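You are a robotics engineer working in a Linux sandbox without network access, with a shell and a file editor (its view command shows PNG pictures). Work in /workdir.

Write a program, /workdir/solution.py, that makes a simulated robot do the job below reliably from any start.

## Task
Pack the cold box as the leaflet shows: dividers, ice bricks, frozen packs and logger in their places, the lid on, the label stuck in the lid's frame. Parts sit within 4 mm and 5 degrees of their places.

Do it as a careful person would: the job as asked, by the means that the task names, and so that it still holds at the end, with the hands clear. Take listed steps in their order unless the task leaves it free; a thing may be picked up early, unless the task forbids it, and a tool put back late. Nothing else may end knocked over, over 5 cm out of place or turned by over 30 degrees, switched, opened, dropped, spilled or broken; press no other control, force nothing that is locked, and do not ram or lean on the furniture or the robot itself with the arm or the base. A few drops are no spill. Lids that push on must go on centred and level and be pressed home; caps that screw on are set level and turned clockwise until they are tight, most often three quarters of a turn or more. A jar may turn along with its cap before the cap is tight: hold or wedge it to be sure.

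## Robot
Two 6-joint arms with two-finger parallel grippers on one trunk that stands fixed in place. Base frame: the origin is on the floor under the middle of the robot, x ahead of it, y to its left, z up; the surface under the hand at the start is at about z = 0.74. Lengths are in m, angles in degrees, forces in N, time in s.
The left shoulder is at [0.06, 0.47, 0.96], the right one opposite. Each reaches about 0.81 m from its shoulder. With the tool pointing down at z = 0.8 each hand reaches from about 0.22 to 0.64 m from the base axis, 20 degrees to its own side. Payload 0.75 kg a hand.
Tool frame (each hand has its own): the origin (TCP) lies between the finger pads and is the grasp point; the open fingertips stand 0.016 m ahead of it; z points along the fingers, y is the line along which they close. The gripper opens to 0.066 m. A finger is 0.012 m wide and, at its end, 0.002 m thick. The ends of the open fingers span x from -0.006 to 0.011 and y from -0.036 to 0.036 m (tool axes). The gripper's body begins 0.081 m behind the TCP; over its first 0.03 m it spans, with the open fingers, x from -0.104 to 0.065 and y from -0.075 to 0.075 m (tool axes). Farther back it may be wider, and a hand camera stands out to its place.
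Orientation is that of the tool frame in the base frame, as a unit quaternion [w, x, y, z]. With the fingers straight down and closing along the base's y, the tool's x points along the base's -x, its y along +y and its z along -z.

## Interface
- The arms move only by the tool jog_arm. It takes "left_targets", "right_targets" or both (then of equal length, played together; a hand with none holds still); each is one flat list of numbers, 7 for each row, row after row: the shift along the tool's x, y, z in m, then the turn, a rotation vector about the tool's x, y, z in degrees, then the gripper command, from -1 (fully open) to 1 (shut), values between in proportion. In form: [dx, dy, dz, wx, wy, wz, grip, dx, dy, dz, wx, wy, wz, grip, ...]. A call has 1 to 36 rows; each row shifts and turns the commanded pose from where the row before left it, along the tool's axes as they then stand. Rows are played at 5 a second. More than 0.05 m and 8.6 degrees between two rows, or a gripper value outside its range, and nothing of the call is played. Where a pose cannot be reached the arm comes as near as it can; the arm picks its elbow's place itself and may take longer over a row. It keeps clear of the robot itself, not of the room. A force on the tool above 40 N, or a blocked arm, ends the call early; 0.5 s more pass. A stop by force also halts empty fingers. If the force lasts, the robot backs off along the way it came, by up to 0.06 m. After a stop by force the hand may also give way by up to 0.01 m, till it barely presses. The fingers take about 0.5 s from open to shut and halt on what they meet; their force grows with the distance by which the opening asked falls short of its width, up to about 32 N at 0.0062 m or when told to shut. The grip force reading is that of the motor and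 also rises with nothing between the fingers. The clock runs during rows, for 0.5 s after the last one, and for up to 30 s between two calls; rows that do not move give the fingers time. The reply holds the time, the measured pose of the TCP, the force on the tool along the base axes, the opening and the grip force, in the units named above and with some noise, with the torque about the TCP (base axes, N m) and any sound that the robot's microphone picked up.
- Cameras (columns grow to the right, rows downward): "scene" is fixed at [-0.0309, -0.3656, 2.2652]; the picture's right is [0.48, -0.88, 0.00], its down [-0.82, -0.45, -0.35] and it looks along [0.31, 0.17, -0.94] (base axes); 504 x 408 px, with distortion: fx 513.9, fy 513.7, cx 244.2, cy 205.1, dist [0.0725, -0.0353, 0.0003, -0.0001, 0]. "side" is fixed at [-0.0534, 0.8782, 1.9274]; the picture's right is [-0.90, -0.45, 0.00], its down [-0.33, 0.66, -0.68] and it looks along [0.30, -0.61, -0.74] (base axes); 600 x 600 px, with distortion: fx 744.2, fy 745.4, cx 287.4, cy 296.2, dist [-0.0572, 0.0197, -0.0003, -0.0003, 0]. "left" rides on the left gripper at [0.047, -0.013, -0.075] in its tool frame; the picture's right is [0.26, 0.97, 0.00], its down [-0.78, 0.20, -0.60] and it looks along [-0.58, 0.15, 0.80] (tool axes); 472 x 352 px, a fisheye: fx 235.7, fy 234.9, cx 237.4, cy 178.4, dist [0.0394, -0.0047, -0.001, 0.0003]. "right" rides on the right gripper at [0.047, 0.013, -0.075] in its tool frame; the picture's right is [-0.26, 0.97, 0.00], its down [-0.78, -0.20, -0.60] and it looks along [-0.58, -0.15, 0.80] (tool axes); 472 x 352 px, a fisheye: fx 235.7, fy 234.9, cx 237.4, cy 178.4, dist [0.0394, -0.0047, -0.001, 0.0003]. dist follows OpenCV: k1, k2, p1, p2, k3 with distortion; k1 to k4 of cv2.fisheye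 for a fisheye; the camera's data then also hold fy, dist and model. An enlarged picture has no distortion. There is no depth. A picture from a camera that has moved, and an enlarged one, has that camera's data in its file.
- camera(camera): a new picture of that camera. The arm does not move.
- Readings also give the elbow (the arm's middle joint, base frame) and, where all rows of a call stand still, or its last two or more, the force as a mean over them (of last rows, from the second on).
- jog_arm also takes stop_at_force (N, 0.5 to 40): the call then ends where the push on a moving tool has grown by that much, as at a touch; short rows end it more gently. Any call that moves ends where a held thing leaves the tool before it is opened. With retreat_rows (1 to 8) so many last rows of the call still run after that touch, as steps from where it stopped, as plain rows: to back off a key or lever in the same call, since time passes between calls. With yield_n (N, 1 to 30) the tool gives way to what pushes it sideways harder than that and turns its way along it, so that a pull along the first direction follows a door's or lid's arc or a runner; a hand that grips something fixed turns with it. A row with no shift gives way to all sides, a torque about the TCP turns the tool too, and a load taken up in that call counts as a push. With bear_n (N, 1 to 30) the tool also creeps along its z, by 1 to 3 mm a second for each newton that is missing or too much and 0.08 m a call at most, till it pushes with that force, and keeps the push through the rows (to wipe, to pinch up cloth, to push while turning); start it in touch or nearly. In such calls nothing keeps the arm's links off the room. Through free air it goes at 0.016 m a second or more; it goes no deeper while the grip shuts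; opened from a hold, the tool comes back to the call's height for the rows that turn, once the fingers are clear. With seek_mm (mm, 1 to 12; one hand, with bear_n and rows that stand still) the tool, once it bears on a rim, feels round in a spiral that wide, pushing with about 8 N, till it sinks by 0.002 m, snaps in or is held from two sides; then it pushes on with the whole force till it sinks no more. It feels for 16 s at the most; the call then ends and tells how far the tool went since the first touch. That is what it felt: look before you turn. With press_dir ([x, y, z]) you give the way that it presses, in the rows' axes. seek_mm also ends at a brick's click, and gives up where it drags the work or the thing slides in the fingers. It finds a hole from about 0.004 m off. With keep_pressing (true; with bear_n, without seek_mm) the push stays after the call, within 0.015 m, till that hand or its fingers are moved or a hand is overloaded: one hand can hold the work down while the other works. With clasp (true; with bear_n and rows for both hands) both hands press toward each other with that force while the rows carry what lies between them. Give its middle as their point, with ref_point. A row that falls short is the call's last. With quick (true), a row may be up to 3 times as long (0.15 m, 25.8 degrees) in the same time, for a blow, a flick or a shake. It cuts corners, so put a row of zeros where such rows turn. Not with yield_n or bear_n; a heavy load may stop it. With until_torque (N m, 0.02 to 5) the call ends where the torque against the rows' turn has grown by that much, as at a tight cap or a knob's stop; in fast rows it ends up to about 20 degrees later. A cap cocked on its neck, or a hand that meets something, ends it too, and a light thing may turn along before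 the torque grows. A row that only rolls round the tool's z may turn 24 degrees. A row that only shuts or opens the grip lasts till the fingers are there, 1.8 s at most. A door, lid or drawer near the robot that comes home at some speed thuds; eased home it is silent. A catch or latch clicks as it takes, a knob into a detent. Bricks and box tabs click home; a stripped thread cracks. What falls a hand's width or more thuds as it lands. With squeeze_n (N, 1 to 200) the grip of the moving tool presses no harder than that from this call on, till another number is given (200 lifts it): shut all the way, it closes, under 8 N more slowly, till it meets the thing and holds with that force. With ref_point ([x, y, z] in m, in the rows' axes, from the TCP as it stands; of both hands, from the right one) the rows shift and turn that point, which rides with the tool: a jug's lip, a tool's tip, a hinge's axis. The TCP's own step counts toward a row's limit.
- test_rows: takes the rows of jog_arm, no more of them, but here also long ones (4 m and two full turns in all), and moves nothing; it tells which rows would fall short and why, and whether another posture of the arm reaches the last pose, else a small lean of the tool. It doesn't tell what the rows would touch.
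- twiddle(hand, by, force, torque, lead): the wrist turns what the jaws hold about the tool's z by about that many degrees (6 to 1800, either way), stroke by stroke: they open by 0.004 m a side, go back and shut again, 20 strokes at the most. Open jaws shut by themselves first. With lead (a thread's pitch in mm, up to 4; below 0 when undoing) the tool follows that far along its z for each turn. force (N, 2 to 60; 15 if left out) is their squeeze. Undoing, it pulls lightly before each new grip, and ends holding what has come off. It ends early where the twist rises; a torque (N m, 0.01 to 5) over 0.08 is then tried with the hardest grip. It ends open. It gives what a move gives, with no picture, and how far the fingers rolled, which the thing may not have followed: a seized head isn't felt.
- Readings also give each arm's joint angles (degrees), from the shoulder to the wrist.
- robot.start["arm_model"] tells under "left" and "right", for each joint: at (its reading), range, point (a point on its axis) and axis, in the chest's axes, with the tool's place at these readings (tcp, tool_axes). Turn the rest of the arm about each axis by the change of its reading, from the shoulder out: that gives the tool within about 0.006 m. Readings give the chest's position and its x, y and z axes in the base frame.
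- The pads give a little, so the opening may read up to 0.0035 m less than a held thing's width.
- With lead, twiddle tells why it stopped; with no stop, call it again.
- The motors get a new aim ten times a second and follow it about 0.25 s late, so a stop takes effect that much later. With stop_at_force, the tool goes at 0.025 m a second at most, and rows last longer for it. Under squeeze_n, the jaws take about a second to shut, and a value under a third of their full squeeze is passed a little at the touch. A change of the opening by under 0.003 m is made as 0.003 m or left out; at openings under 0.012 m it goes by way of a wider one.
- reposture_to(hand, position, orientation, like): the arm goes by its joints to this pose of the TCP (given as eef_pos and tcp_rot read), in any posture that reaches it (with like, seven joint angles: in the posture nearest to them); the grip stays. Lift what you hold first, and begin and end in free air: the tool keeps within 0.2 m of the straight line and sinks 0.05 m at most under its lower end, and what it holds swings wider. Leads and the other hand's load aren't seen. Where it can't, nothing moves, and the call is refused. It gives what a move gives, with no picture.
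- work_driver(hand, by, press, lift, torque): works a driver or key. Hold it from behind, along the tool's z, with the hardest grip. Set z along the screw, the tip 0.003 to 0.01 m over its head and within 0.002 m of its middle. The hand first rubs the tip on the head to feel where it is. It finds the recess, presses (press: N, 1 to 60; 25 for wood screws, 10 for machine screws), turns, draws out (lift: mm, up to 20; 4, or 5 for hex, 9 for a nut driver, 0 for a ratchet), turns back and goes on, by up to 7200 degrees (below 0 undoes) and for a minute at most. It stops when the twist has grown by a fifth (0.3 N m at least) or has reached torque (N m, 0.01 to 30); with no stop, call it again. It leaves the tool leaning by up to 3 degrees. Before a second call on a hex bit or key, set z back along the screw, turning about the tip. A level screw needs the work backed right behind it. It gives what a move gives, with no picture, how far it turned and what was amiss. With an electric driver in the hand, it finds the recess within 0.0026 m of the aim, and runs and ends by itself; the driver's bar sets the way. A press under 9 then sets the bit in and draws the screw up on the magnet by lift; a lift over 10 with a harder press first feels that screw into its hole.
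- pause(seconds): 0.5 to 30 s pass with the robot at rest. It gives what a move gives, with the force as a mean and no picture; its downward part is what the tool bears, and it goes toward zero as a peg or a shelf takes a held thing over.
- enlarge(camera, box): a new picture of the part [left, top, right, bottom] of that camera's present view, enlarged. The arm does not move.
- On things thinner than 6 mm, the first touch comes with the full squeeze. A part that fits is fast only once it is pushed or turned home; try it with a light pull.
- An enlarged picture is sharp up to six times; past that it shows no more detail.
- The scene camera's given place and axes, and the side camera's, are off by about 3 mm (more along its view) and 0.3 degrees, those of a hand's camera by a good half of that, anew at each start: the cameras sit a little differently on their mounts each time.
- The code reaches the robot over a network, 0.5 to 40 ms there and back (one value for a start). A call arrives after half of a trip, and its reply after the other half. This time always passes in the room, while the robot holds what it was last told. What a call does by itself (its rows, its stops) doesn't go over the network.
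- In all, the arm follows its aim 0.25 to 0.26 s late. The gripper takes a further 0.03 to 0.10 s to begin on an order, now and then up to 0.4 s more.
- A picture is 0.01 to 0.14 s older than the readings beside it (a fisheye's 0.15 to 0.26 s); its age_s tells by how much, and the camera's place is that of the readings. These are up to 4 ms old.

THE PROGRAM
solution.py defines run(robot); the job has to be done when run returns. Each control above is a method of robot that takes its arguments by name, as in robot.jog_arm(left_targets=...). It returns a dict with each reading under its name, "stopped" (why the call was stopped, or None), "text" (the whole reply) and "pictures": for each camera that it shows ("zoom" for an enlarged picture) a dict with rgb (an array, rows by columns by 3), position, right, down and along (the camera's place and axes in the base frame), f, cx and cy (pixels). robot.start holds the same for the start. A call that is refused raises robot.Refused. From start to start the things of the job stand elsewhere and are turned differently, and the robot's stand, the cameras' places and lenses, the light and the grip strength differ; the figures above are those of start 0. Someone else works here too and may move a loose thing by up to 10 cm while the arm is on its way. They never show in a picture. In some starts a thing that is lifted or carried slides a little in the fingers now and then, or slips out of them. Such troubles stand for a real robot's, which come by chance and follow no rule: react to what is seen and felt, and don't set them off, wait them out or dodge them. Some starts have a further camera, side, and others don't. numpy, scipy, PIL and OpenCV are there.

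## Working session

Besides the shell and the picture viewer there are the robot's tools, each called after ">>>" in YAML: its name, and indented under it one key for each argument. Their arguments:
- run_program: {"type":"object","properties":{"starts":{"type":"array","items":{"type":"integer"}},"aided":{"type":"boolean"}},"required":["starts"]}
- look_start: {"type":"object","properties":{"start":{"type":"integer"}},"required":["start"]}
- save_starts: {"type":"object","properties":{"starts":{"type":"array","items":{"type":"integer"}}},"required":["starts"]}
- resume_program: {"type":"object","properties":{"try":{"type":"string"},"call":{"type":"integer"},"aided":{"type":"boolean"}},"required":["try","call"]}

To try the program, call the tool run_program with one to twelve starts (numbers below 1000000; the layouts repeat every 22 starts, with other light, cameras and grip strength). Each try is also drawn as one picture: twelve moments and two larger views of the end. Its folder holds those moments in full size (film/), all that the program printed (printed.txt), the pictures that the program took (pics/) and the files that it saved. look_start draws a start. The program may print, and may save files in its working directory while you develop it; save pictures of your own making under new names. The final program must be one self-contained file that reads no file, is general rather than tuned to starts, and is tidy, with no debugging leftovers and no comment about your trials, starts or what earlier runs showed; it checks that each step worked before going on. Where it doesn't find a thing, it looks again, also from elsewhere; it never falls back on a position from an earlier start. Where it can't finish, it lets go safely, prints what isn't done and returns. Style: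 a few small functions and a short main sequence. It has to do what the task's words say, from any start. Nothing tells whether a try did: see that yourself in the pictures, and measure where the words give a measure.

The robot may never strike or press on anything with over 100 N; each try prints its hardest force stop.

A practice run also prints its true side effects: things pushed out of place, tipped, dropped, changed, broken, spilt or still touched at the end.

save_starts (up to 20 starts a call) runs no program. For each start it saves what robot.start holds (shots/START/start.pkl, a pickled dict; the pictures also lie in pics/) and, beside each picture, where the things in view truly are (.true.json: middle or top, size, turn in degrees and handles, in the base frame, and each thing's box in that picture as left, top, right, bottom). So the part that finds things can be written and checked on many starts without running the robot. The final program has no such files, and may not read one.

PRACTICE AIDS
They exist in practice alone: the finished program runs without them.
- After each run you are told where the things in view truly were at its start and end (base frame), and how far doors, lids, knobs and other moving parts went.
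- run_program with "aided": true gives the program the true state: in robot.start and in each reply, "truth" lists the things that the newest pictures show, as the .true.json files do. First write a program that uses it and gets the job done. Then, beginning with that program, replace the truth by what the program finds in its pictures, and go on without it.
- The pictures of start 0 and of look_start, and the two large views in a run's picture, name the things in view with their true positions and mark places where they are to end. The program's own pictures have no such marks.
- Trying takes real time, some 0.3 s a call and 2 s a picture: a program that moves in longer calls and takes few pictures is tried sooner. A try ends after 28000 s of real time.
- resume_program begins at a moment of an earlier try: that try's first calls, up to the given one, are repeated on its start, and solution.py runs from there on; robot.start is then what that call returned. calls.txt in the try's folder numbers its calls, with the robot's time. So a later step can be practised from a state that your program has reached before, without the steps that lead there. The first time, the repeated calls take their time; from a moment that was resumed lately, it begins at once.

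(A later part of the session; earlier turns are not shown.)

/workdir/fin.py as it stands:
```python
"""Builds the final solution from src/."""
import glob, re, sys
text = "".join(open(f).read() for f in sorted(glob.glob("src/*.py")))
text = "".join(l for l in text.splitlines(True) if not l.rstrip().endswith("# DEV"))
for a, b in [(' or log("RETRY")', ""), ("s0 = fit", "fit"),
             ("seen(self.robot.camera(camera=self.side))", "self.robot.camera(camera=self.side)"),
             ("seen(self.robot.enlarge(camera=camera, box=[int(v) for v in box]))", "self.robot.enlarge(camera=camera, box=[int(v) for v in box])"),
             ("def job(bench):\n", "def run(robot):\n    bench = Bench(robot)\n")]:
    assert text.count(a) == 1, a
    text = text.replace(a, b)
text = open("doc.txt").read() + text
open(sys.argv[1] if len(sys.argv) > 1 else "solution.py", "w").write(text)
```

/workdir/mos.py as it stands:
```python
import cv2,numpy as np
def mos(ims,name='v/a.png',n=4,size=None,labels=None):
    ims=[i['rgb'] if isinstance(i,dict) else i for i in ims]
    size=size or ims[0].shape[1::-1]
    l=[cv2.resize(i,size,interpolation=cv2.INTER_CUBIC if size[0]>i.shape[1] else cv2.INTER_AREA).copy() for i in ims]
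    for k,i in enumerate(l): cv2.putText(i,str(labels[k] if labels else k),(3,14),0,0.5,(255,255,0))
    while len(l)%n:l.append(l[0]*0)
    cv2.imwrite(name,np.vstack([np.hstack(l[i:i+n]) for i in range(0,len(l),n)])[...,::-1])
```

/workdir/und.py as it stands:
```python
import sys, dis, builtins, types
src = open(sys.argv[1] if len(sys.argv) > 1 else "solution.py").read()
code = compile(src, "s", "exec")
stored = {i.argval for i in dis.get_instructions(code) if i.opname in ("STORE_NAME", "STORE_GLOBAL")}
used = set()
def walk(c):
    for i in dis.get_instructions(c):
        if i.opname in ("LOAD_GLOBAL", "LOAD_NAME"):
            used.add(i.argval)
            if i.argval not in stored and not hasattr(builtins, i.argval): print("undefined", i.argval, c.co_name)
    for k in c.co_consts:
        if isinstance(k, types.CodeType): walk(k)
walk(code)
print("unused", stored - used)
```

View /workdir/v/a.png

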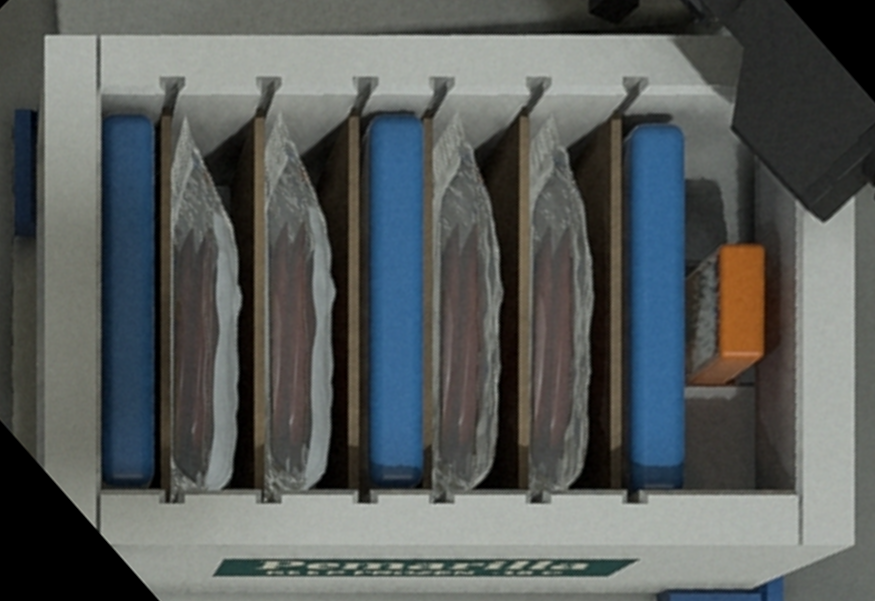

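>>> run_program:
  starts: [107,111,112,113,114,115,116,117,118,119,120,121]

```text
start 107: the program ran to its end; ended at 969 s after 461 calls; force stops 0; side effects: none; picture: runs/057_start107/film.png
truly, at the start (base frame, m): card divider middle [0.412, -0.216, 0.799], turned -91.0 degrees; card divider middle [0.412, -0.256, 0.799], turned -91.0 degrees; card divider middle [0.411, -0.296, 0.799], turned -91.0 degrees; card divider middle [0.411, -0.336, 0.799], turned -91.0 degrees; card divider middle [0.41, -0.376, 0.799], turned -91.0 degrees; card divider middle [0.41, -0.416, 0.799], turned -91.0 degrees; ice brick middle [0.677, 0.31, 0.805], turned -127.0 degrees; ice brick middle [0.642, 0.263, 0.805], turned -127.0 degrees; ice brick middle [0.607, 0.217, 0.805], turned -127.0 degrees; frozen portion pack middle [0.403, 0.391, 0.808], turned -89.0 degrees; frozen portion pack middle [0.4, 0.327, 0.808], turned -89.0 degrees; frozen portion pack middle [0.397, 0.263, 0.808], turned -89.0 degrees; frozen portion pack middle [0.395, 0.199, 0.808], turned -89.0 degrees; temperature logger middle [0.577, -0.209, 0.782], turned -81.0 degrees; cold box lid middle [0.651, -0.015, 0.765], turned -90.0 degrees; shipping label middle [0.572, -0.371, 0.815], turned -83.0 degrees
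truly, at the end (base frame, m): card divider middle [0.413, 0.094, 0.818], turned -90.0 degrees; card divider middle [0.413, 0.055, 0.818], turned -90.0 degrees; card divider middle [0.41, 0.017, 0.818], turned -90.0 degrees; card divider middle [0.412, -0.012, 0.818], turned -90.0 degrees; card divider middle [0.411, -0.051, 0.818], turned -90.0 degrees; ice brick middle [0.41, -0.103, 0.824], turned -90.0 degrees; ice brick middle [0.414, 0.003, 0.824], turned -90.0 degrees; ice brick middle [0.413, 0.108, 0.824], turned -90.0 degrees; frozen portion pack middle [0.411, -0.031, 0.827], turned -81.0 degrees; frozen portion pack middle [0.411, -0.068, 0.827], turned -87.0 degrees; frozen portion pack middle [0.409, 0.036, 0.827], turned -81.0 degrees; frozen portion pack middle [0.411, 0.077, 0.827], turned -87.0 degrees; temperature logger middle [0.411, -0.135, 0.845], turned -90.0 degrees; cold box lid middle [0.413, -0.017, 0.92], turned -90.0 degrees; shipping label middle [0.414, -0.02, 0.925], turned -90.0 degrees; cold box middle [0.412, -0.016, 0.823], turned -90.0 degrees
Trouble: the pack slipped out
The box is packed.

start 111: the program ran to its end; ended at 957 s after 444 calls; force stops 0; side effects: none; picture: runs/057_start111/film.png
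truly, at the start (base frame, m): card divider middle [0.395, -0.287, 0.799], turned -81.0 degrees; card divider middle [0.402, -0.326, 0.799], turned -81.0 degrees; card divider middle [0.408, -0.366, 0.799], turned -81.0 degrees; card divider middle [0.414, -0.405, 0.799], turned -81.0 degrees; card divider middle [0.42, -0.445, 0.799], turned -81.0 degrees; card divider middle [0.427, -0.484, 0.799], turned -81.0 degrees; ice brick middle [0.575, 0.373, 0.805], turned -77.0 degrees; ice brick middle [0.588, 0.316, 0.805], turned -77.0 degrees; ice brick middle [0.601, 0.26, 0.805], turned -77.0 degrees; frozen portion pack middle [0.35, 0.403, 0.808], turned -87.0 degrees; frozen portion pack middle [0.349, 0.339, 0.808], turned -87.0 degrees; frozen portion pack middle [0.348, 0.275, 0.808], turned -87.0 degrees; frozen portion pack middle [0.348, 0.211, 0.808], turned -87.0 degrees; temperature logger middle [0.571, -0.296, 0.782], turned -87.0 degrees; cold box lid middle [0.663, 0.037, 0.765], turned -86.0 degrees; shipping label middle [0.595, -0.41, 0.815], turned -89.0 degrees
truly, at the end (base frame, m): card divider middle [0.412, 0.094, 0.818], turned -90.0 degrees; card divider middle [0.411, 0.055, 0.818], turned -90.0 degrees; card divider middle [0.411, -0.05, 0.818], turned -90.0 degrees; card divider middle [0.411, -0.089, 0.818], turned -90.0 degrees; card divider middle [0.411, -0.013, 0.818], turned -90.0 degrees; card divider middle [0.413, 0.017, 0.818], turned -90.0 degrees; ice brick middle [0.414, -0.103, 0.824], turned -90.0 degrees; ice brick middle [0.413, 0.109, 0.824], turned -90.0 degrees; ice brick middle [0.415, 0.003, 0.824], turned -90.0 degrees; frozen portion pack middle [0.414, 0.075, 0.827], turned -87.0 degrees; frozen portion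 pack middle [0.412, 0.038, 0.827], turned -89.0 degrees; frozen portion pack middle [0.411, -0.03, 0.827], turned -88.0 degrees; frozen portion pack middle [0.411, -0.068, 0.827], turned -89.0 degrees; temperature logger middle [0.411, -0.135, 0.845], turned -91.0 degrees; cold box lid middle [0.413, -0.017, 0.92], turned -90.0 degrees; shipping label middle [0.414, -0.018, 0.925], turned -90.0 degrees
The box is packed.

start 112: the program ran to its end; ended at 995 s after 466 calls; force stops 0; side effects: none; picture: runs/057_start112/film.png
truly, at the start (base frame, m): card divider middle [0.424, -0.283, 0.799], turned -114.0 degrees; card divider middle [0.408, -0.319, 0.799], turned -114.0 degrees; card divider middle [0.392, -0.356, 0.799], turned -114.0 degrees; card divider middle [0.376, -0.393, 0.799], turned -114.0 degrees; card divider middle [0.36, -0.429, 0.799], turned -114.0 degrees; card divider middle [0.344, -0.466, 0.799], turned -114.0 degrees; ice brick middle [0.554, 0.326, 0.805], turned -77.0 degrees; ice brick middle [0.567, 0.27, 0.805], turned -77.0 degrees; ice brick middle [0.581, 0.213, 0.805], turned -77.0 degrees; frozen portion pack middle [0.357, 0.396, 0.808], turned -83.0 degrees; frozen portion pack middle [0.361, 0.332, 0.808], turned -83.0 degrees; frozen portion pack middle [0.365, 0.268, 0.808], turned -83.0 degrees; frozen portion pack middle [0.369, 0.204, 0.808], turned -83.0 degrees; temperature logger middle [0.604, -0.217, 0.782], turned -58.0 degrees; cold box lid middle [0.651, -0.015, 0.765], turned -90.0 degrees; shipping label middle [0.585, -0.422, 0.815], turned -103.0 degrees
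truly, at the end (base frame, m): card divider middle [0.41, 0.018, 0.818], turned -90.0 degrees; card divider middle [0.411, 0.093, 0.818], turned -90.0 degrees; card divider middle [0.412, 0.056, 0.818], turned -90.0 degrees; card divider middle [0.41, -0.012, 0.818], turned -90.0 degrees; card divider middle [0.41, -0.05, 0.818], turned -90.0 degrees; card divider middle [0.41, -0.089, 0.818], turned -90.0 degrees; ice brick middle [0.414, 0.109, 0.824], turned -91.0 degrees; ice brick middle [0.408, -0.103, 0.824], turned -90.0 degrees; ice brick middle [0.413, 0.002, 0.824], turned -90.0 degrees; frozen portion pack middle [0.412, -0.031, 0.827], turned -88.0 degrees; frozen portion pack middle [0.411, -0.068, 0.827], turned -87.0 degrees; frozen portion pack middle [0.412, 0.039, 0.827], turned -87.0 degrees; frozen portion pack middle [0.409, 0.075, 0.827], turned -84.0 degrees; temperature logger middle [0.412, -0.133, 0.845], turned -90.0 degrees; cold box lid middle [0.411, -0.017, 0.92], turned -90.0 degrees; shipping label middle [0.412, -0.017, 0.925], turned -90.0 degrees
The box is packed.

start 113: the program ran to its end; ended at 933 s after 442 calls; force stops 0; side effects: none; picture: runs/057_start113/film.png
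truly, at the start (base frame, m): card divider middle [0.399, -0.268, 0.799], turned -106.0 degrees; card divider middle [0.389, -0.306, 0.799], turned -106.0 degrees; card divider middle [0.378, -0.345, 0.799], turned -106.0 degrees; card divider middle [0.367, -0.383, 0.799], turned -106.0 degrees; card divider middle [0.356, -0.422, 0.799], turned -106.0 degrees; card divider middle [0.346, -0.46, 0.799], turned -106.0 degrees; ice brick middle [0.615, 0.317, 0.805], turned -62.0 degrees; ice brick middle [0.642, 0.265, 0.805], turned -62.0 degrees; ice brick middle [0.669, 0.214, 0.805], turned -62.0 degrees; frozen portion pack middle [0.433, 0.425, 0.808], turned -102.0 degrees; frozen portion pack middle [0.417, 0.363, 0.808], turned -102.0 degrees; frozen portion pack middle [0.4, 0.302, 0.808], turned -102.0 degrees; frozen portion pack middle [0.383, 0.24, 0.808], turned -102.0 degrees; temperature logger middle [0.524, -0.225, 0.782], turned -100.0 degrees; cold box lid middle [0.651, -0.015, 0.765], turned -90.0 degrees; shipping label middle [0.563, -0.373, 0.815], turned -89.0 degrees
truly, at the end (base frame, m): card divider middle [0.412, 0.094, 0.818], turned -90.0 degrees; card divider middle [0.411, 0.056, 0.818], turned -90.0 degrees; card divider middle [0.41, 0.018, 0.818], turned -90.0 degrees; card divider middle [0.41, -0.012, 0.818], turned -90.0 degrees; card divider middle [0.411, -0.051, 0.818], turned -90.0 degrees; card divider middle [0.411, -0.088, 0.818], turned -90.0 degrees; ice brick middle [0.412, 0.005, 0.824], turned -90.0 degrees; ice brick middle [0.409, 0.108, 0.824], turned -90.0 degrees; ice brick middle [0.413, -0.103, 0.824], turned -90.0 degrees; frozen portion pack middle [0.412, 0.077, 0.827], turned -86.0 degrees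; frozen portion pack middle [0.411, 0.037, 0.827], turned -78.0 degrees; frozen portion pack middle [0.413, -0.029, 0.827], turned -86.0 degrees; frozen portion pack middle [0.412, -0.07, 0.827], turned -85.0 degrees; temperature logger middle [0.411, -0.136, 0.845], turned -90.0 degrees; cold box lid middle [0.412, -0.016, 0.92], turned -90.0 degrees; shipping label middle [0.412, -0.016, 0.925], turned -89.0 degrees
The box is packed.

start 114: the program ran to its end; ended at 1003 s after 467 calls; force stops 0; side effects: none; picture: runs/057_start114/film.png
truly, at the start (base frame, m): card divider middle [0.393, -0.265, 0.799], turned -92.0 degrees; card divider middle [0.391, -0.305, 0.799], turned -92.0 degrees; card divider middle [0.39, -0.345, 0.799], turned -92.0 degrees; card divider middle [0.388, -0.385, 0.799], turned -92.0 degrees; card divider middle [0.386, -0.425, 0.799], turned -92.0 degrees; card divider middle [0.385, -0.465, 0.799], turned -92.0 degrees; ice brick middle [0.659, 0.323, 0.805], turned -91.0 degrees; ice brick middle [0.659, 0.265, 0.805], turned -91.0 degrees; ice brick middle [0.658, 0.207, 0.805], turned -91.0 degrees; frozen portion pack middle [0.438, 0.405, 0.808], turned -74.0 degrees; frozen portion pack middle [0.452, 0.342, 0.808], turned -74.0 degrees; frozen portion pack middle [0.465, 0.279, 0.808], turned -74.0 degrees; frozen portion pack middle [0.479, 0.217, 0.808], turned -74.0 degrees; temperature logger middle [0.636, -0.233, 0.782], turned -98.0 degrees; cold box lid middle [0.64, -0.004, 0.765], turned -90.0 degrees; shipping label middle [0.59, -0.413, 0.815], turned -113.0 degrees
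truly, at the end (base frame, m): card divider middle [0.411, 0.093, 0.818], turned -90.0 degrees; card divider middle [0.412, 0.056, 0.818], turned -90.0 degrees; card divider middle [0.411, 0.017, 0.818], turned -90.0 degrees; card divider middle [0.412, -0.088, 0.818], turned -90.0 degrees; card divider middle [0.412, -0.05, 0.818], turned -90.0 degrees; card divider middle [0.412, -0.012, 0.818], turned -90.0 degrees; ice brick middle [0.414, 0.109, 0.824], turned -90.0 degrees; ice brick middle [0.414, 0.002, 0.824], turned -90.0 degrees; ice brick middle [0.414, -0.101, 0.824], turned -90.0 degrees; frozen portion pack middle [0.412, -0.067, 0.827], turned -89.0 degrees; frozen portion pack middle [0.413, -0.029, 0.827], turned -89.0 degrees; frozen portion pack middle [0.412, 0.076, 0.827], turned -89.0 degrees; frozen portion pack middle [0.412, 0.036, 0.827], turned -88.0 degrees; temperature logger middle [0.412, -0.135, 0.845], turned -90.0 degrees; cold box lid middle [0.411, -0.017, 0.92], turned -90.0 degrees; shipping label middle [0.412, -0.018, 0.925], turned -89.0 degrees
The box is packed.

start 115: the program ran to its end; ended at 975 s after 464 calls; force stops 0; side effects: none; picture: runs/057_start115/film.png
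truly, at the start (base frame, m): card divider middle [0.346, -0.239, 0.799], turned -74.0 degrees; card divider middle [0.357, -0.277, 0.799], turned -74.0 degrees; card divider middle [0.368, -0.315, 0.799], turned -74.0 degrees; card divider middle [0.379, -0.354, 0.799], turned -74.0 degrees; card divider middle [0.391, -0.392, 0.799], turned -74.0 degrees; card divider middle [0.402, -0.431, 0.799], turned -74.0 degrees; ice brick middle [0.591, 0.364, 0.805], turned -88.0 degrees; ice brick middle [0.593, 0.307, 0.805], turned -88.0 degrees; ice brick middle [0.595, 0.249, 0.805], turned -88.0 degrees; frozen portion pack middle [0.405, 0.428, 0.808], turned -94.0 degrees; frozen portion pack middle [0.396, 0.364, 0.808], turned -94.0 degrees; frozen portion pack middle [0.388, 0.301, 0.808], turned -94.0 degrees; frozen portion pack middle [0.379, 0.238, 0.808], turned -94.0 degrees; temperature logger middle [0.597, -0.172, 0.782], turned -88.0 degrees; cold box lid middle [0.647, 0.022, 0.765], turned -88.0 degrees; shipping label middle [0.565, -0.451, 0.815], turned -101.0 degrees
truly, at the end (base frame, m): card divider middle [0.411, 0.095, 0.818], turned -90.0 degrees; card divider middle [0.411, 0.056, 0.818], turned -90.0 degrees; card divider middle [0.411, 0.018, 0.818], turned -90.0 degrees; card divider middle [0.411, -0.087, 0.818], turned -90.0 degrees; card divider middle [0.412, -0.049, 0.818], turned -90.0 degrees; card divider middle [0.411, -0.013, 0.818], turned -90.0 degrees; ice brick middle [0.413, 0.003, 0.824], turned -90.0 degrees; ice brick middle [0.414, 0.108, 0.824], turned -90.0 degrees; ice brick middle [0.412, -0.102, 0.824], turned -90.0 degrees; frozen portion pack middle [0.413, 0.077, 0.827], turned -87.0 degrees; frozen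 portion pack middle [0.41, 0.039, 0.827], turned -87.0 degrees; frozen portion pack middle [0.412, -0.032, 0.827], turned -88.0 degrees; frozen portion pack middle [0.412, -0.067, 0.827], turned -87.0 degrees; temperature logger middle [0.412, -0.135, 0.845], turned -90.0 degrees; cold box lid middle [0.413, -0.016, 0.92], turned -90.0 degrees; shipping label middle [0.415, -0.016, 0.925], turned -90.0 degrees
Trouble: the pack slipped out
The box is packed.

start 116: the program ran to its end; ended at 1110 s after 502 calls; force stops 0; side effects: none; picture: runs/057_start116/film.png
truly, at the start (base frame, m): card divider middle [0.406, -0.24, 0.799], turned -87.0 degrees; card divider middle [0.408, -0.28, 0.799], turned -87.0 degrees; card divider middle [0.41, -0.32, 0.799], turned -87.0 degrees; card divider middle [0.412, -0.36, 0.799], turned -87.0 degrees; card divider middle [0.413, -0.4, 0.799], turned -87.0 degrees; card divider middle [0.415, -0.44, 0.799], turned -87.0 degrees; ice brick middle [0.638, 0.32, 0.805], turned -74.0 degrees; ice brick middle [0.653, 0.264, 0.805], turned -74.0 degrees; ice brick middle [0.669, 0.208, 0.805], turned -74.0 degrees; frozen portion pack middle [0.355, 0.414, 0.808], turned -71.0 degrees; frozen portion pack middle [0.372, 0.352, 0.808], turned -71.0 degrees; frozen portion pack middle [0.388, 0.29, 0.808], turned -71.0 degrees; frozen portion pack middle [0.405, 0.228, 0.808], turned -71.0 degrees; temperature logger middle [0.58, -0.217, 0.782], turned -63.0 degrees; cold box lid middle [0.64, -0.02, 0.765], turned -90.0 degrees; shipping label middle [0.615, -0.375, 0.815], turned -77.0 degrees
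truly, at the end (base frame, m): card divider middle [0.411, 0.094, 0.818], turned -90.0 degrees; card divider middle [0.413, 0.056, 0.818], turned -90.0 degrees; card divider middle [0.411, 0.017, 0.818], turned -90.0 degrees; card divider middle [0.412, -0.088, 0.818], turned -90.0 degrees; card divider middle [0.412, -0.05, 0.818], turned -90.0 degrees; card divider middle [0.411, -0.012, 0.818], turned -90.0 degrees; ice brick middle [0.412, 0.004, 0.824], turned -90.0 degrees; ice brick middle [0.409, -0.101, 0.824], turned -90.0 degrees; ice brick middle [0.411, 0.111, 0.824], turned -90.0 degrees; frozen portion pack middle [0.411, 0.077, 0.827], turned -86.0 degrees; frozen portion pack middle [0.411, 0.039, 0.827], turned -86.0 degrees; frozen portion pack middle [0.412, -0.029, 0.827], turned -86.0 degrees; frozen portion pack middle [0.411, -0.068, 0.827], turned -86.0 degrees; cold box lid middle [0.413, -0.016, 0.92], turned -90.0 degrees; shipping label middle [0.412, -0.017, 0.925], turned -89.0 degrees; cold box middle [0.412, -0.015, 0.823], turned -90.0 degrees
Trouble: the logger slipped out
The box is packed.

start 117: the program ran to its end; ended at 952 s after 456 calls; force stops 0; side effects: none; picture: runs/057_start117/film.png
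truly, at the start (base frame, m): card divider middle [0.376, -0.264, 0.799], turned -96.0 degrees; card divider middle [0.373, -0.304, 0.799], turned -96.0 degrees; card divider middle [0.369, -0.344, 0.799], turned -96.0 degrees; card divider middle [0.365, -0.383, 0.799], turned -96.0 degrees; card divider middle [0.361, -0.423, 0.799], turned -96.0 degrees; card divider middle [0.357, -0.463, 0.799], turned -96.0 degrees; ice brick middle [0.605, 0.321, 0.805], turned -62.0 degrees; ice brick middle [0.632, 0.269, 0.805], turned -62.0 degrees; ice brick middle [0.659, 0.218, 0.805], turned -62.0 degrees; frozen portion pack middle [0.37, 0.407, 0.808], turned -74.0 degrees; frozen portion pack middle [0.384, 0.344, 0.808], turned -74.0 degrees; frozen portion pack middle [0.397, 0.282, 0.808], turned -74.0 degrees; frozen portion pack middle [0.411, 0.219, 0.808], turned -74.0 degrees; temperature logger middle [0.644, -0.225, 0.782], turned -99.0 degrees; cold box lid middle [0.649, -0.015, 0.765], turned -90.0 degrees; shipping label middle [0.586, -0.361, 0.815], turned -98.0 degrees
truly, at the end (base frame, m): card divider middle [0.411, 0.093, 0.818], turned -90.0 degrees; card divider middle [0.412, 0.055, 0.818], turned -90.0 degrees; card divider middle [0.411, 0.017, 0.818], turned -90.0 degrees; card divider middle [0.411, -0.013, 0.818], turned -90.0 degrees; card divider middle [0.413, -0.051, 0.818], turned -90.0 degrees; card divider middle [0.411, -0.089, 0.818], turned -90.0 degrees; ice brick middle [0.413, 0.004, 0.824], turned -90.0 degrees; ice brick middle [0.415, 0.108, 0.824], turned -90.0 degrees; ice brick middle [0.414, -0.102, 0.824], turned -89.0 degrees; frozen portion pack middle [0.412, 0.076, 0.827], turned -89.0 degrees; frozen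 portion pack middle [0.409, 0.037, 0.827], turned -89.0 degrees; frozen portion pack middle [0.414, -0.032, 0.827], turned -91.0 degrees; frozen portion pack middle [0.414, -0.069, 0.827], turned -89.0 degrees; temperature logger middle [0.411, -0.135, 0.845], turned -91.0 degrees; cold box lid middle [0.412, -0.017, 0.92], turned -90.0 degrees; shipping label middle [0.412, -0.018, 0.925], turned -90.0 degrees
The box is packed.

start 118: the program ran to its end; ended at 917 s after 439 calls; force stops 0; side effects: none; picture: runs/057_start118/film.png
truly, at the start (base frame, m): card divider middle [0.429, -0.271, 0.799], turned -102.0 degrees; card divider middle [0.42, -0.311, 0.799], turned -102.0 degrees; card divider middle [0.412, -0.35, 0.799], turned -102.0 degrees; card divider middle [0.404, -0.389, 0.799], turned -102.0 degrees; card divider middle [0.396, -0.428, 0.799], turned -102.0 degrees; card divider middle [0.388, -0.467, 0.799], turned -102.0 degrees; ice brick middle [0.642, 0.322, 0.805], turned -118.0 degrees; ice brick middle [0.614, 0.271, 0.805], turned -118.0 degrees; ice brick middle [0.587, 0.22, 0.805], turned -118.0 degrees; frozen portion pack middle [0.376, 0.444, 0.808], turned -77.0 degrees; frozen portion pack middle [0.387, 0.381, 0.808], turned -77.0 degrees; frozen portion pack middle [0.397, 0.317, 0.808], turned -77.0 degrees; frozen portion pack middle [0.408, 0.254, 0.808], turned -77.0 degrees; temperature logger middle [0.56, -0.255, 0.782], turned -74.0 degrees; cold box lid middle [0.646, -0.022, 0.765], turned -92.0 degrees; shipping label middle [0.586, -0.419, 0.815], turned -96.0 degrees
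truly, at the end (base frame, m): card divider middle [0.412, 0.056, 0.818], turned -90.0 degrees; card divider middle [0.411, 0.094, 0.818], turned -90.0 degrees; card divider middle [0.41, 0.018, 0.818], turned -90.0 degrees; card divider middle [0.411, -0.05, 0.818], turned -90.0 degrees; card divider middle [0.411, -0.089, 0.818], turned -90.0 degrees; card divider middle [0.411, -0.012, 0.818], turned -90.0 degrees; ice brick middle [0.41, -0.104, 0.824], turned -90.0 degrees; ice brick middle [0.412, 0.004, 0.824], turned -90.0 degrees; ice brick middle [0.413, 0.11, 0.824], turned -90.0 degrees; frozen portion pack middle [0.412, 0.076, 0.827], turned -87.0 degrees; frozen portion pack middle [0.411, 0.039, 0.827], turned -87.0 degrees; frozen portion pack middle [0.413, -0.029, 0.827], turned -87.0 degrees; frozen portion pack middle [0.414, -0.068, 0.827], turned -83.0 degrees; temperature logger middle [0.411, -0.135, 0.845], turned -90.0 degrees; cold box lid middle [0.413, -0.017, 0.92], turned -90.0 degrees; shipping label middle [0.413, -0.016, 0.925], turned -90.0 degrees
The box is packed.

start 119: the program ran to its end; ended at 971 s after 462 calls; force stops 0; side effects: none; picture: runs/057_start119/film.png
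truly, at the start (base frame, m): card divider middle [0.364, -0.23, 0.799], turned -94.0 degrees; card divider middle [0.361, -0.27, 0.799], turned -94.0 degrees; card divider middle [0.358, -0.31, 0.799], turned -94.0 degrees; card divider middle [0.356, -0.35, 0.799], turned -94.0 degrees; card divider middle [0.353, -0.39, 0.799], turned -94.0 degrees; card divider middle [0.35, -0.43, 0.799], turned -94.0 degrees; ice brick middle [0.608, 0.327, 0.805], turned -105.0 degrees; ice brick middle [0.593, 0.271, 0.805], turned -105.0 degrees; ice brick middle [0.579, 0.215, 0.805], turned -105.0 degrees; frozen portion pack middle [0.354, 0.426, 0.808], turned -80.0 degrees; frozen portion pack middle [0.362, 0.362, 0.808], turned -80.0 degrees; frozen portion pack middle [0.369, 0.299, 0.808], turned -80.0 degrees; frozen portion pack middle [0.376, 0.235, 0.808], turned -80.0 degrees; temperature logger middle [0.544, -0.302, 0.782], turned -92.0 degrees; cold box lid middle [0.651, -0.015, 0.765], turned -90.0 degrees; shipping label middle [0.554, -0.413, 0.815], turned -125.0 degrees
truly, at the end (base frame, m): card divider middle [0.412, 0.095, 0.818], turned -90.0 degrees; card divider middle [0.412, 0.057, 0.818], turned -90.0 degrees; card divider middle [0.411, 0.018, 0.818], turned -90.0 degrees; card divider middle [0.412, -0.012, 0.818], turned -90.0 degrees; card divider middle [0.411, -0.049, 0.818], turned -90.0 degrees; card divider middle [0.412, -0.088, 0.818], turned -90.0 degrees; ice brick middle [0.413, 0.003, 0.824], turned -90.0 degrees; ice brick middle [0.415, 0.111, 0.824], turned -90.0 degrees; ice brick middle [0.415, -0.103, 0.824], turned -90.0 degrees; frozen portion pack middle [0.409, 0.078, 0.827], turned -89.0 degrees; frozen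 portion pack middle [0.41, 0.039, 0.827], turned -89.0 degrees; frozen portion pack middle [0.412, -0.031, 0.827], turned -91.0 degrees; frozen portion pack middle [0.415, -0.067, 0.827], turned -89.0 degrees; temperature logger middle [0.412, -0.135, 0.845], turned -91.0 degrees; cold box lid middle [0.412, -0.016, 0.92], turned -90.0 degrees; shipping label middle [0.413, -0.016, 0.925], turned -91.0 degrees
The box is packed.

start 120: the program ran to its end; ended at 947 s after 444 calls; force stops 0; side effects: none; picture: runs/057_start120/film.png
truly, at the start (base frame, m): card divider middle [0.401, -0.28, 0.799], turned -106.0 degrees; card divider middle [0.39, -0.319, 0.799], turned -106.0 degrees; card divider middle [0.379, -0.357, 0.799], turned -106.0 degrees; card divider middle [0.368, -0.396, 0.799], turned -106.0 degrees; card divider middle [0.357, -0.434, 0.799], turned -106.0 degrees; card divider middle [0.346, -0.473, 0.799], turned -106.0 degrees; ice brick middle [0.674, 0.313, 0.805], turned -119.0 degrees; ice brick middle [0.646, 0.262, 0.805], turned -119.0 degrees; ice brick middle [0.618, 0.212, 0.805], turned -119.0 degrees; frozen portion pack middle [0.343, 0.433, 0.808], turned -86.0 degrees; frozen portion pack middle [0.343, 0.369, 0.808], turned -86.0 degrees; frozen portion pack middle [0.343, 0.305, 0.808], turned -86.0 degrees; frozen portion pack middle [0.343, 0.241, 0.808], turned -86.0 degrees; temperature logger middle [0.619, -0.219, 0.782], turned -88.0 degrees; cold box lid middle [0.651, -0.015, 0.765], turned -90.0 degrees; shipping label middle [0.594, -0.379, 0.815], turned -121.0 degrees
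truly, at the end (base frame, m): card divider middle [0.411, 0.093, 0.818], turned -90.0 degrees; card divider middle [0.413, 0.056, 0.818], turned -90.0 degrees; card divider middle [0.413, 0.018, 0.818], turned -90.0 degrees; card divider middle [0.412, -0.012, 0.818], turned -90.0 degrees; card divider middle [0.411, -0.05, 0.818], turned -90.0 degrees; card divider middle [0.412, -0.089, 0.818], turned -90.0 degrees; ice brick middle [0.414, -0.102, 0.824], turned -90.0 degrees; ice brick middle [0.413, 0.005, 0.824], turned -90.0 degrees; ice brick middle [0.414, 0.111, 0.824], turned -90.0 degrees; frozen portion pack middle [0.41, 0.075, 0.827], turned -88.0 degrees; frozen portion pack middle [0.411, 0.037, 0.827], turned -88.0 degrees; frozen portion pack middle [0.412, -0.029, 0.827], turned -88.0 degrees; frozen portion pack middle [0.413, -0.067, 0.827], turned -88.0 degrees; temperature logger middle [0.411, -0.136, 0.845], turned -90.0 degrees; cold box lid middle [0.413, -0.016, 0.92], turned -90.0 degrees; shipping label middle [0.414, -0.017, 0.925], turned -90.0 degrees
The box is packed.

start 121: the program ran to its end; ended at 943 s after 443 calls; force stops 0; side effects: none; picture: runs/057_start121/film.png
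truly, at the start (base frame, m): card divider middle [0.433, -0.269, 0.799], turned -104.0 degrees; card divider middle [0.423, -0.308, 0.799], turned -104.0 degrees; card divider middle [0.413, -0.346, 0.799], turned -104.0 degrees; card divider middle [0.404, -0.385, 0.799], turned -104.0 degrees; card divider middle [0.394, -0.424, 0.799], turned -104.0 degrees; card divider middle [0.384, -0.463, 0.799], turned -104.0 degrees; ice brick middle [0.6, 0.35, 0.805], turned -85.0 degrees; ice brick middle [0.606, 0.293, 0.805], turned -85.0 degrees; ice brick middle [0.611, 0.235, 0.805], turned -85.0 degrees; frozen portion pack middle [0.394, 0.444, 0.808], turned -99.0 degrees; frozen portion pack middle [0.381, 0.381, 0.808], turned -99.0 degrees; frozen portion pack middle [0.368, 0.318, 0.808], turned -99.0 degrees; frozen portion pack middle [0.354, 0.256, 0.808], turned -99.0 degrees; temperature logger middle [0.572, -0.238, 0.782], turned -81.0 degrees; cold box lid middle [0.658, 0.025, 0.765], turned -90.0 degrees; shipping label middle [0.584, -0.408, 0.815], turned -76.0 degrees
truly, at the end (base frame, m): card divider middle [0.41, 0.017, 0.818], turned -90.0 degrees; card divider middle [0.412, 0.094, 0.818], turned -90.0 degrees; card divider middle [0.411, 0.055, 0.818], turned -90.0 degrees; card divider middle [0.411, -0.088, 0.818], turned -90.0 degrees; card divider middle [0.412, -0.05, 0.818], turned -90.0 degrees; card divider middle [0.41, -0.012, 0.818], turned -90.0 degrees; ice brick middle [0.413, 0.001, 0.824], turned -90.0 degrees; ice brick middle [0.411, 0.107, 0.824], turned -90.0 degrees; ice brick middle [0.414, -0.103, 0.824], turned -90.0 degrees; frozen portion pack middle [0.409, 0.077, 0.827], turned -87.0 degrees; frozen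 portion pack middle [0.411, 0.038, 0.827], turned -86.0 degrees; frozen portion pack middle [0.412, -0.029, 0.827], turned -87.0 degrees; frozen portion pack middle [0.41, -0.07, 0.827], turned -82.0 degrees; temperature logger middle [0.411, -0.135, 0.845], turned -89.0 degrees; cold box lid middle [0.412, -0.016, 0.92], turned -90.0 degrees; shipping label middle [0.413, -0.017, 0.925], turned -89.0 degrees
The box is packed.
```

```bash
cd /workdir && python fin.py /tmp/chk.py && cmp /tmp/chk.py solution.py && echo same && python und.py solution.py; ls runs/057_start116; ls runs/057_start116/film runs/057_start107/film | tr '\n' ' '; echo; ls runs/057_start116/pics | grep png | tail -52 | tr '\n' ' '; echo; ls runs/057_start107/pics | grep png | tail -34 | tr '\n' ' '; grep -n "#" solution.py | cut -c1-170
```

```text
same
unused {'run', '__doc__'}
calls.txt
film
film.png
pics
printed.txt
solution.py
runs/057_start107/film: 00_0s.png 01_37s.png 02_64s.png 03_109s.png 04_157s.png 05_228s.png 06_290s.png 07_411s.png 08_578s.png 09_764s.png 10_851s.png 11_969s.png  runs/057_start116/film: 00_0s.png 01_37s.png 02_76s.png 03_119s.png 04_180s.png 05_256s.png 06_365s.png 07_504s.png 08_694s.png 09_820s.png 10_961s.png 11_1110s.png 
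386_right.png 387_left.png 391_right.png 392_left.png 396_right.png 397_left.png 403_right.png 404_left.png 407_left.png 410_right.png 421_zoom.png 422_zoom.png 424_right.png 426_right.png 432_zoom.png 433_zoom.png 435_right.png 437_right.png 442_zoom.png 443_zoom.png 446_right.png 449_right.png 462_zoom.png 463_zoom.png 465_right.png 467_zoom.png 468_zoom.png 469_zoom.png 472_left.png 474_right.png 482_left.png 483_right.png 489_left.png 490_right.png 492_right.png 499_left.png 500_right.png 508_right.png 513_left.png 514_right.png 515_left.png 516_zoom.png 521_right.png 523_right.png 529_left.png 530_right.png 532_zoom.png 534_zoom.png 536_zoom.png 538_zoom.png 557_left.png 558_zoom.png 
396_left.png 398_left.png 405_right.png 406_left.png 411_right.png 412_left.png 416_right.png 417_left.png 423_right.png 424_left.png 427_left.png 430_right.png 437_left.png 438_right.png 444_left.png 445_right.png 447_right.png 455_left.png 456_right.png 463_right.png 468_left.png 469_right.png 470_left.png 471_zoom.png 477_right.png 479_right.png 485_left.png 486_right.png 488_zoom.png 490_zoom.png 492_zoom.png 494_zoom.png 513_left.png 514_zoom.png 20:# ---------------------------------------------------------------- poses
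62:# ---------------------------------------------------------------- pictures and edge fitting
222:# ---------------------------------------------------------------- the things and their edges
228:# How the inner side of an edge differs from the outer: in log red, green and blue, and in any way.
408:# ---------------------------------------------------------------- the arms
681:# ---------------------------------------------------------------- the bench
683:# For each kind: its model, their number, their spacing, the height of their tops and the side of the table.
817:# ---------------------------------------------------------------- packing
819:# For each part: its height, its thickness where it is gripped, its weight, how far below its top the
820:# fingertips take it, how far off its middle they may do so, its sideways play in its place, how far to
821:# the side its lowest edge lies, the levels below the rim where that may catch and where it comes to rest,
822:# the least share of its edges that a hand's camera finds, and how much too high it may look when it is down.
1094:# ---------------------------------------------------------------- a logger that has fallen over
1186:# ---------------------------------------------------------------- the label
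1188:# Half the label's length, how far it creeps forward as it is rubbed down, and the lid's height over the rim.
1191:# The fingertips' way down to the lid. The label's far edge trails on the lid, and its glue takes only at the end.
1294:# ---------------------------------------------------------------- the job
```

```bash
cd /workdir && python - <<'E'
from dev import *
a='runs/057_start116/pics/'; b='runs/057_start107/pics/'
fs=[a+n for n in ('422_zoom','433_zoom','443_zoom','463_zoom','482_left','490_right')]+[b+n for n in ('444_left','445_right')]+['runs/057_start107/film/10_851s']
mos([cv2.imread(f+'.png')[...,::-1] for f in fs],'v/a.png',n=3,size=(472,352),labels=[f[9:] for f in fs])
E
```

```text
(no output)
```

View /workdir/v/a.png

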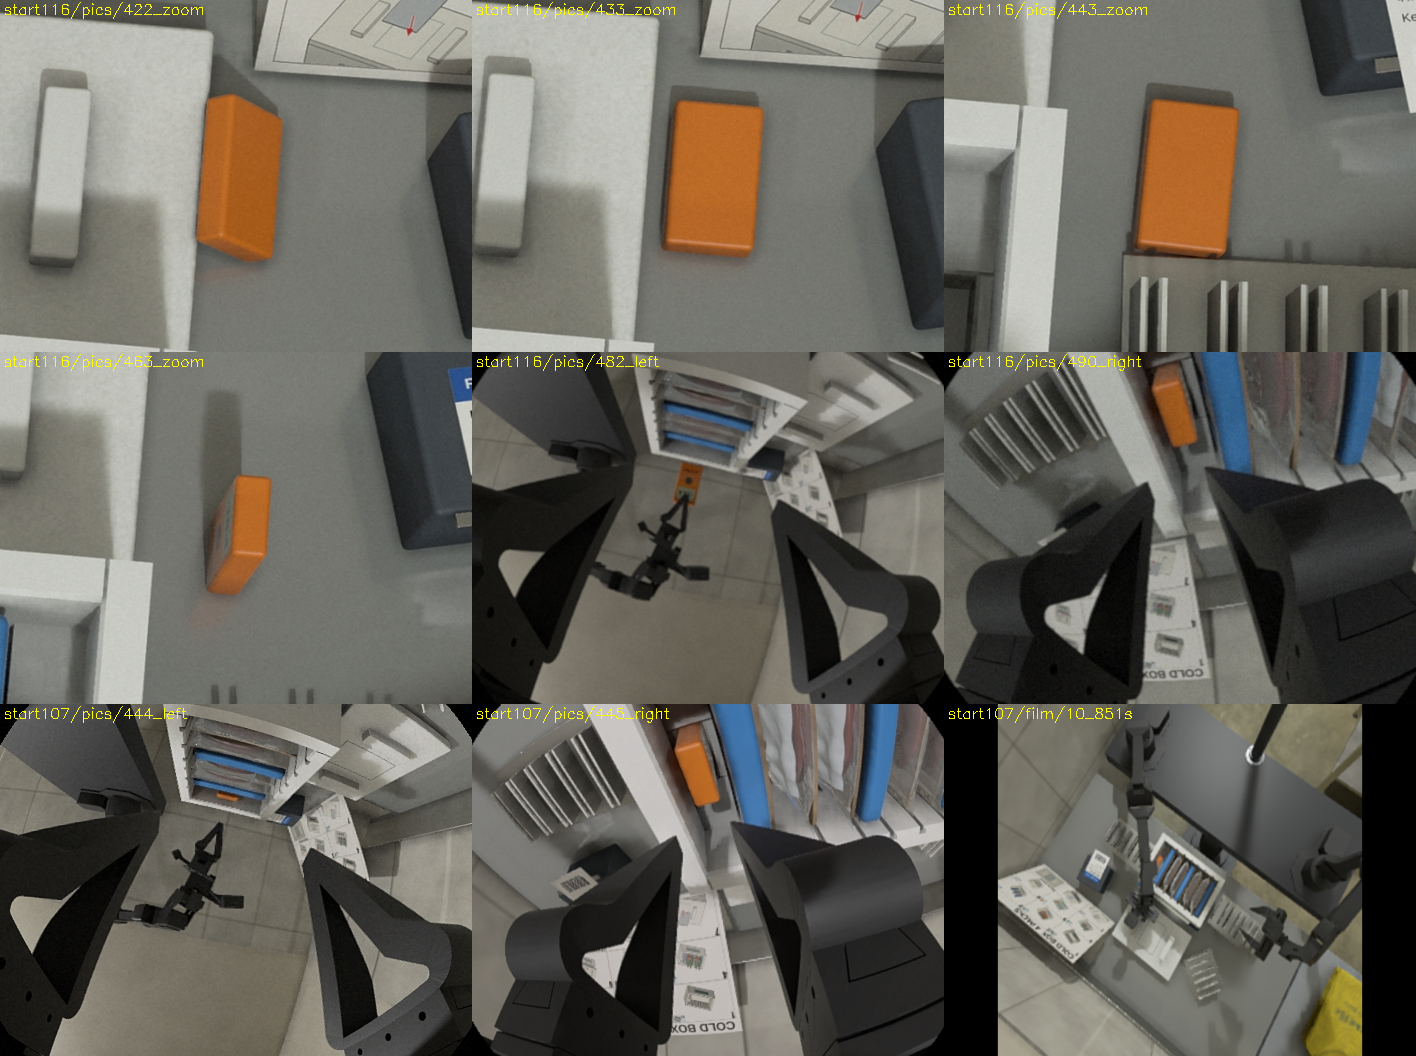

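```bash
cd /workdir && python - <<'E'
from dev import *
b='runs/057_start107/'
calls=[l.split() for l in open(b+'calls.txt')]
cams=[float(c[1]) for c in calls if c[3]=='camera']
pics=sorted(f for f in os.listdir(b+'pics') if f.endswith(('left.png','right.png')) and not f.startswith('000'))
print(len(cams),len(pics))
sel=[(t,p) for t,p in zip(cams,pics) if 355<t<425 and 'right' in p][-6:]
mos([cv2.imread(b+'pics/'+p)[...,::-1] for t,p in sel],'v/a.png',n=3,size=(472,352),labels=[f'{t} {p}' for t,p in sel])
E
```

```text
132 132
```

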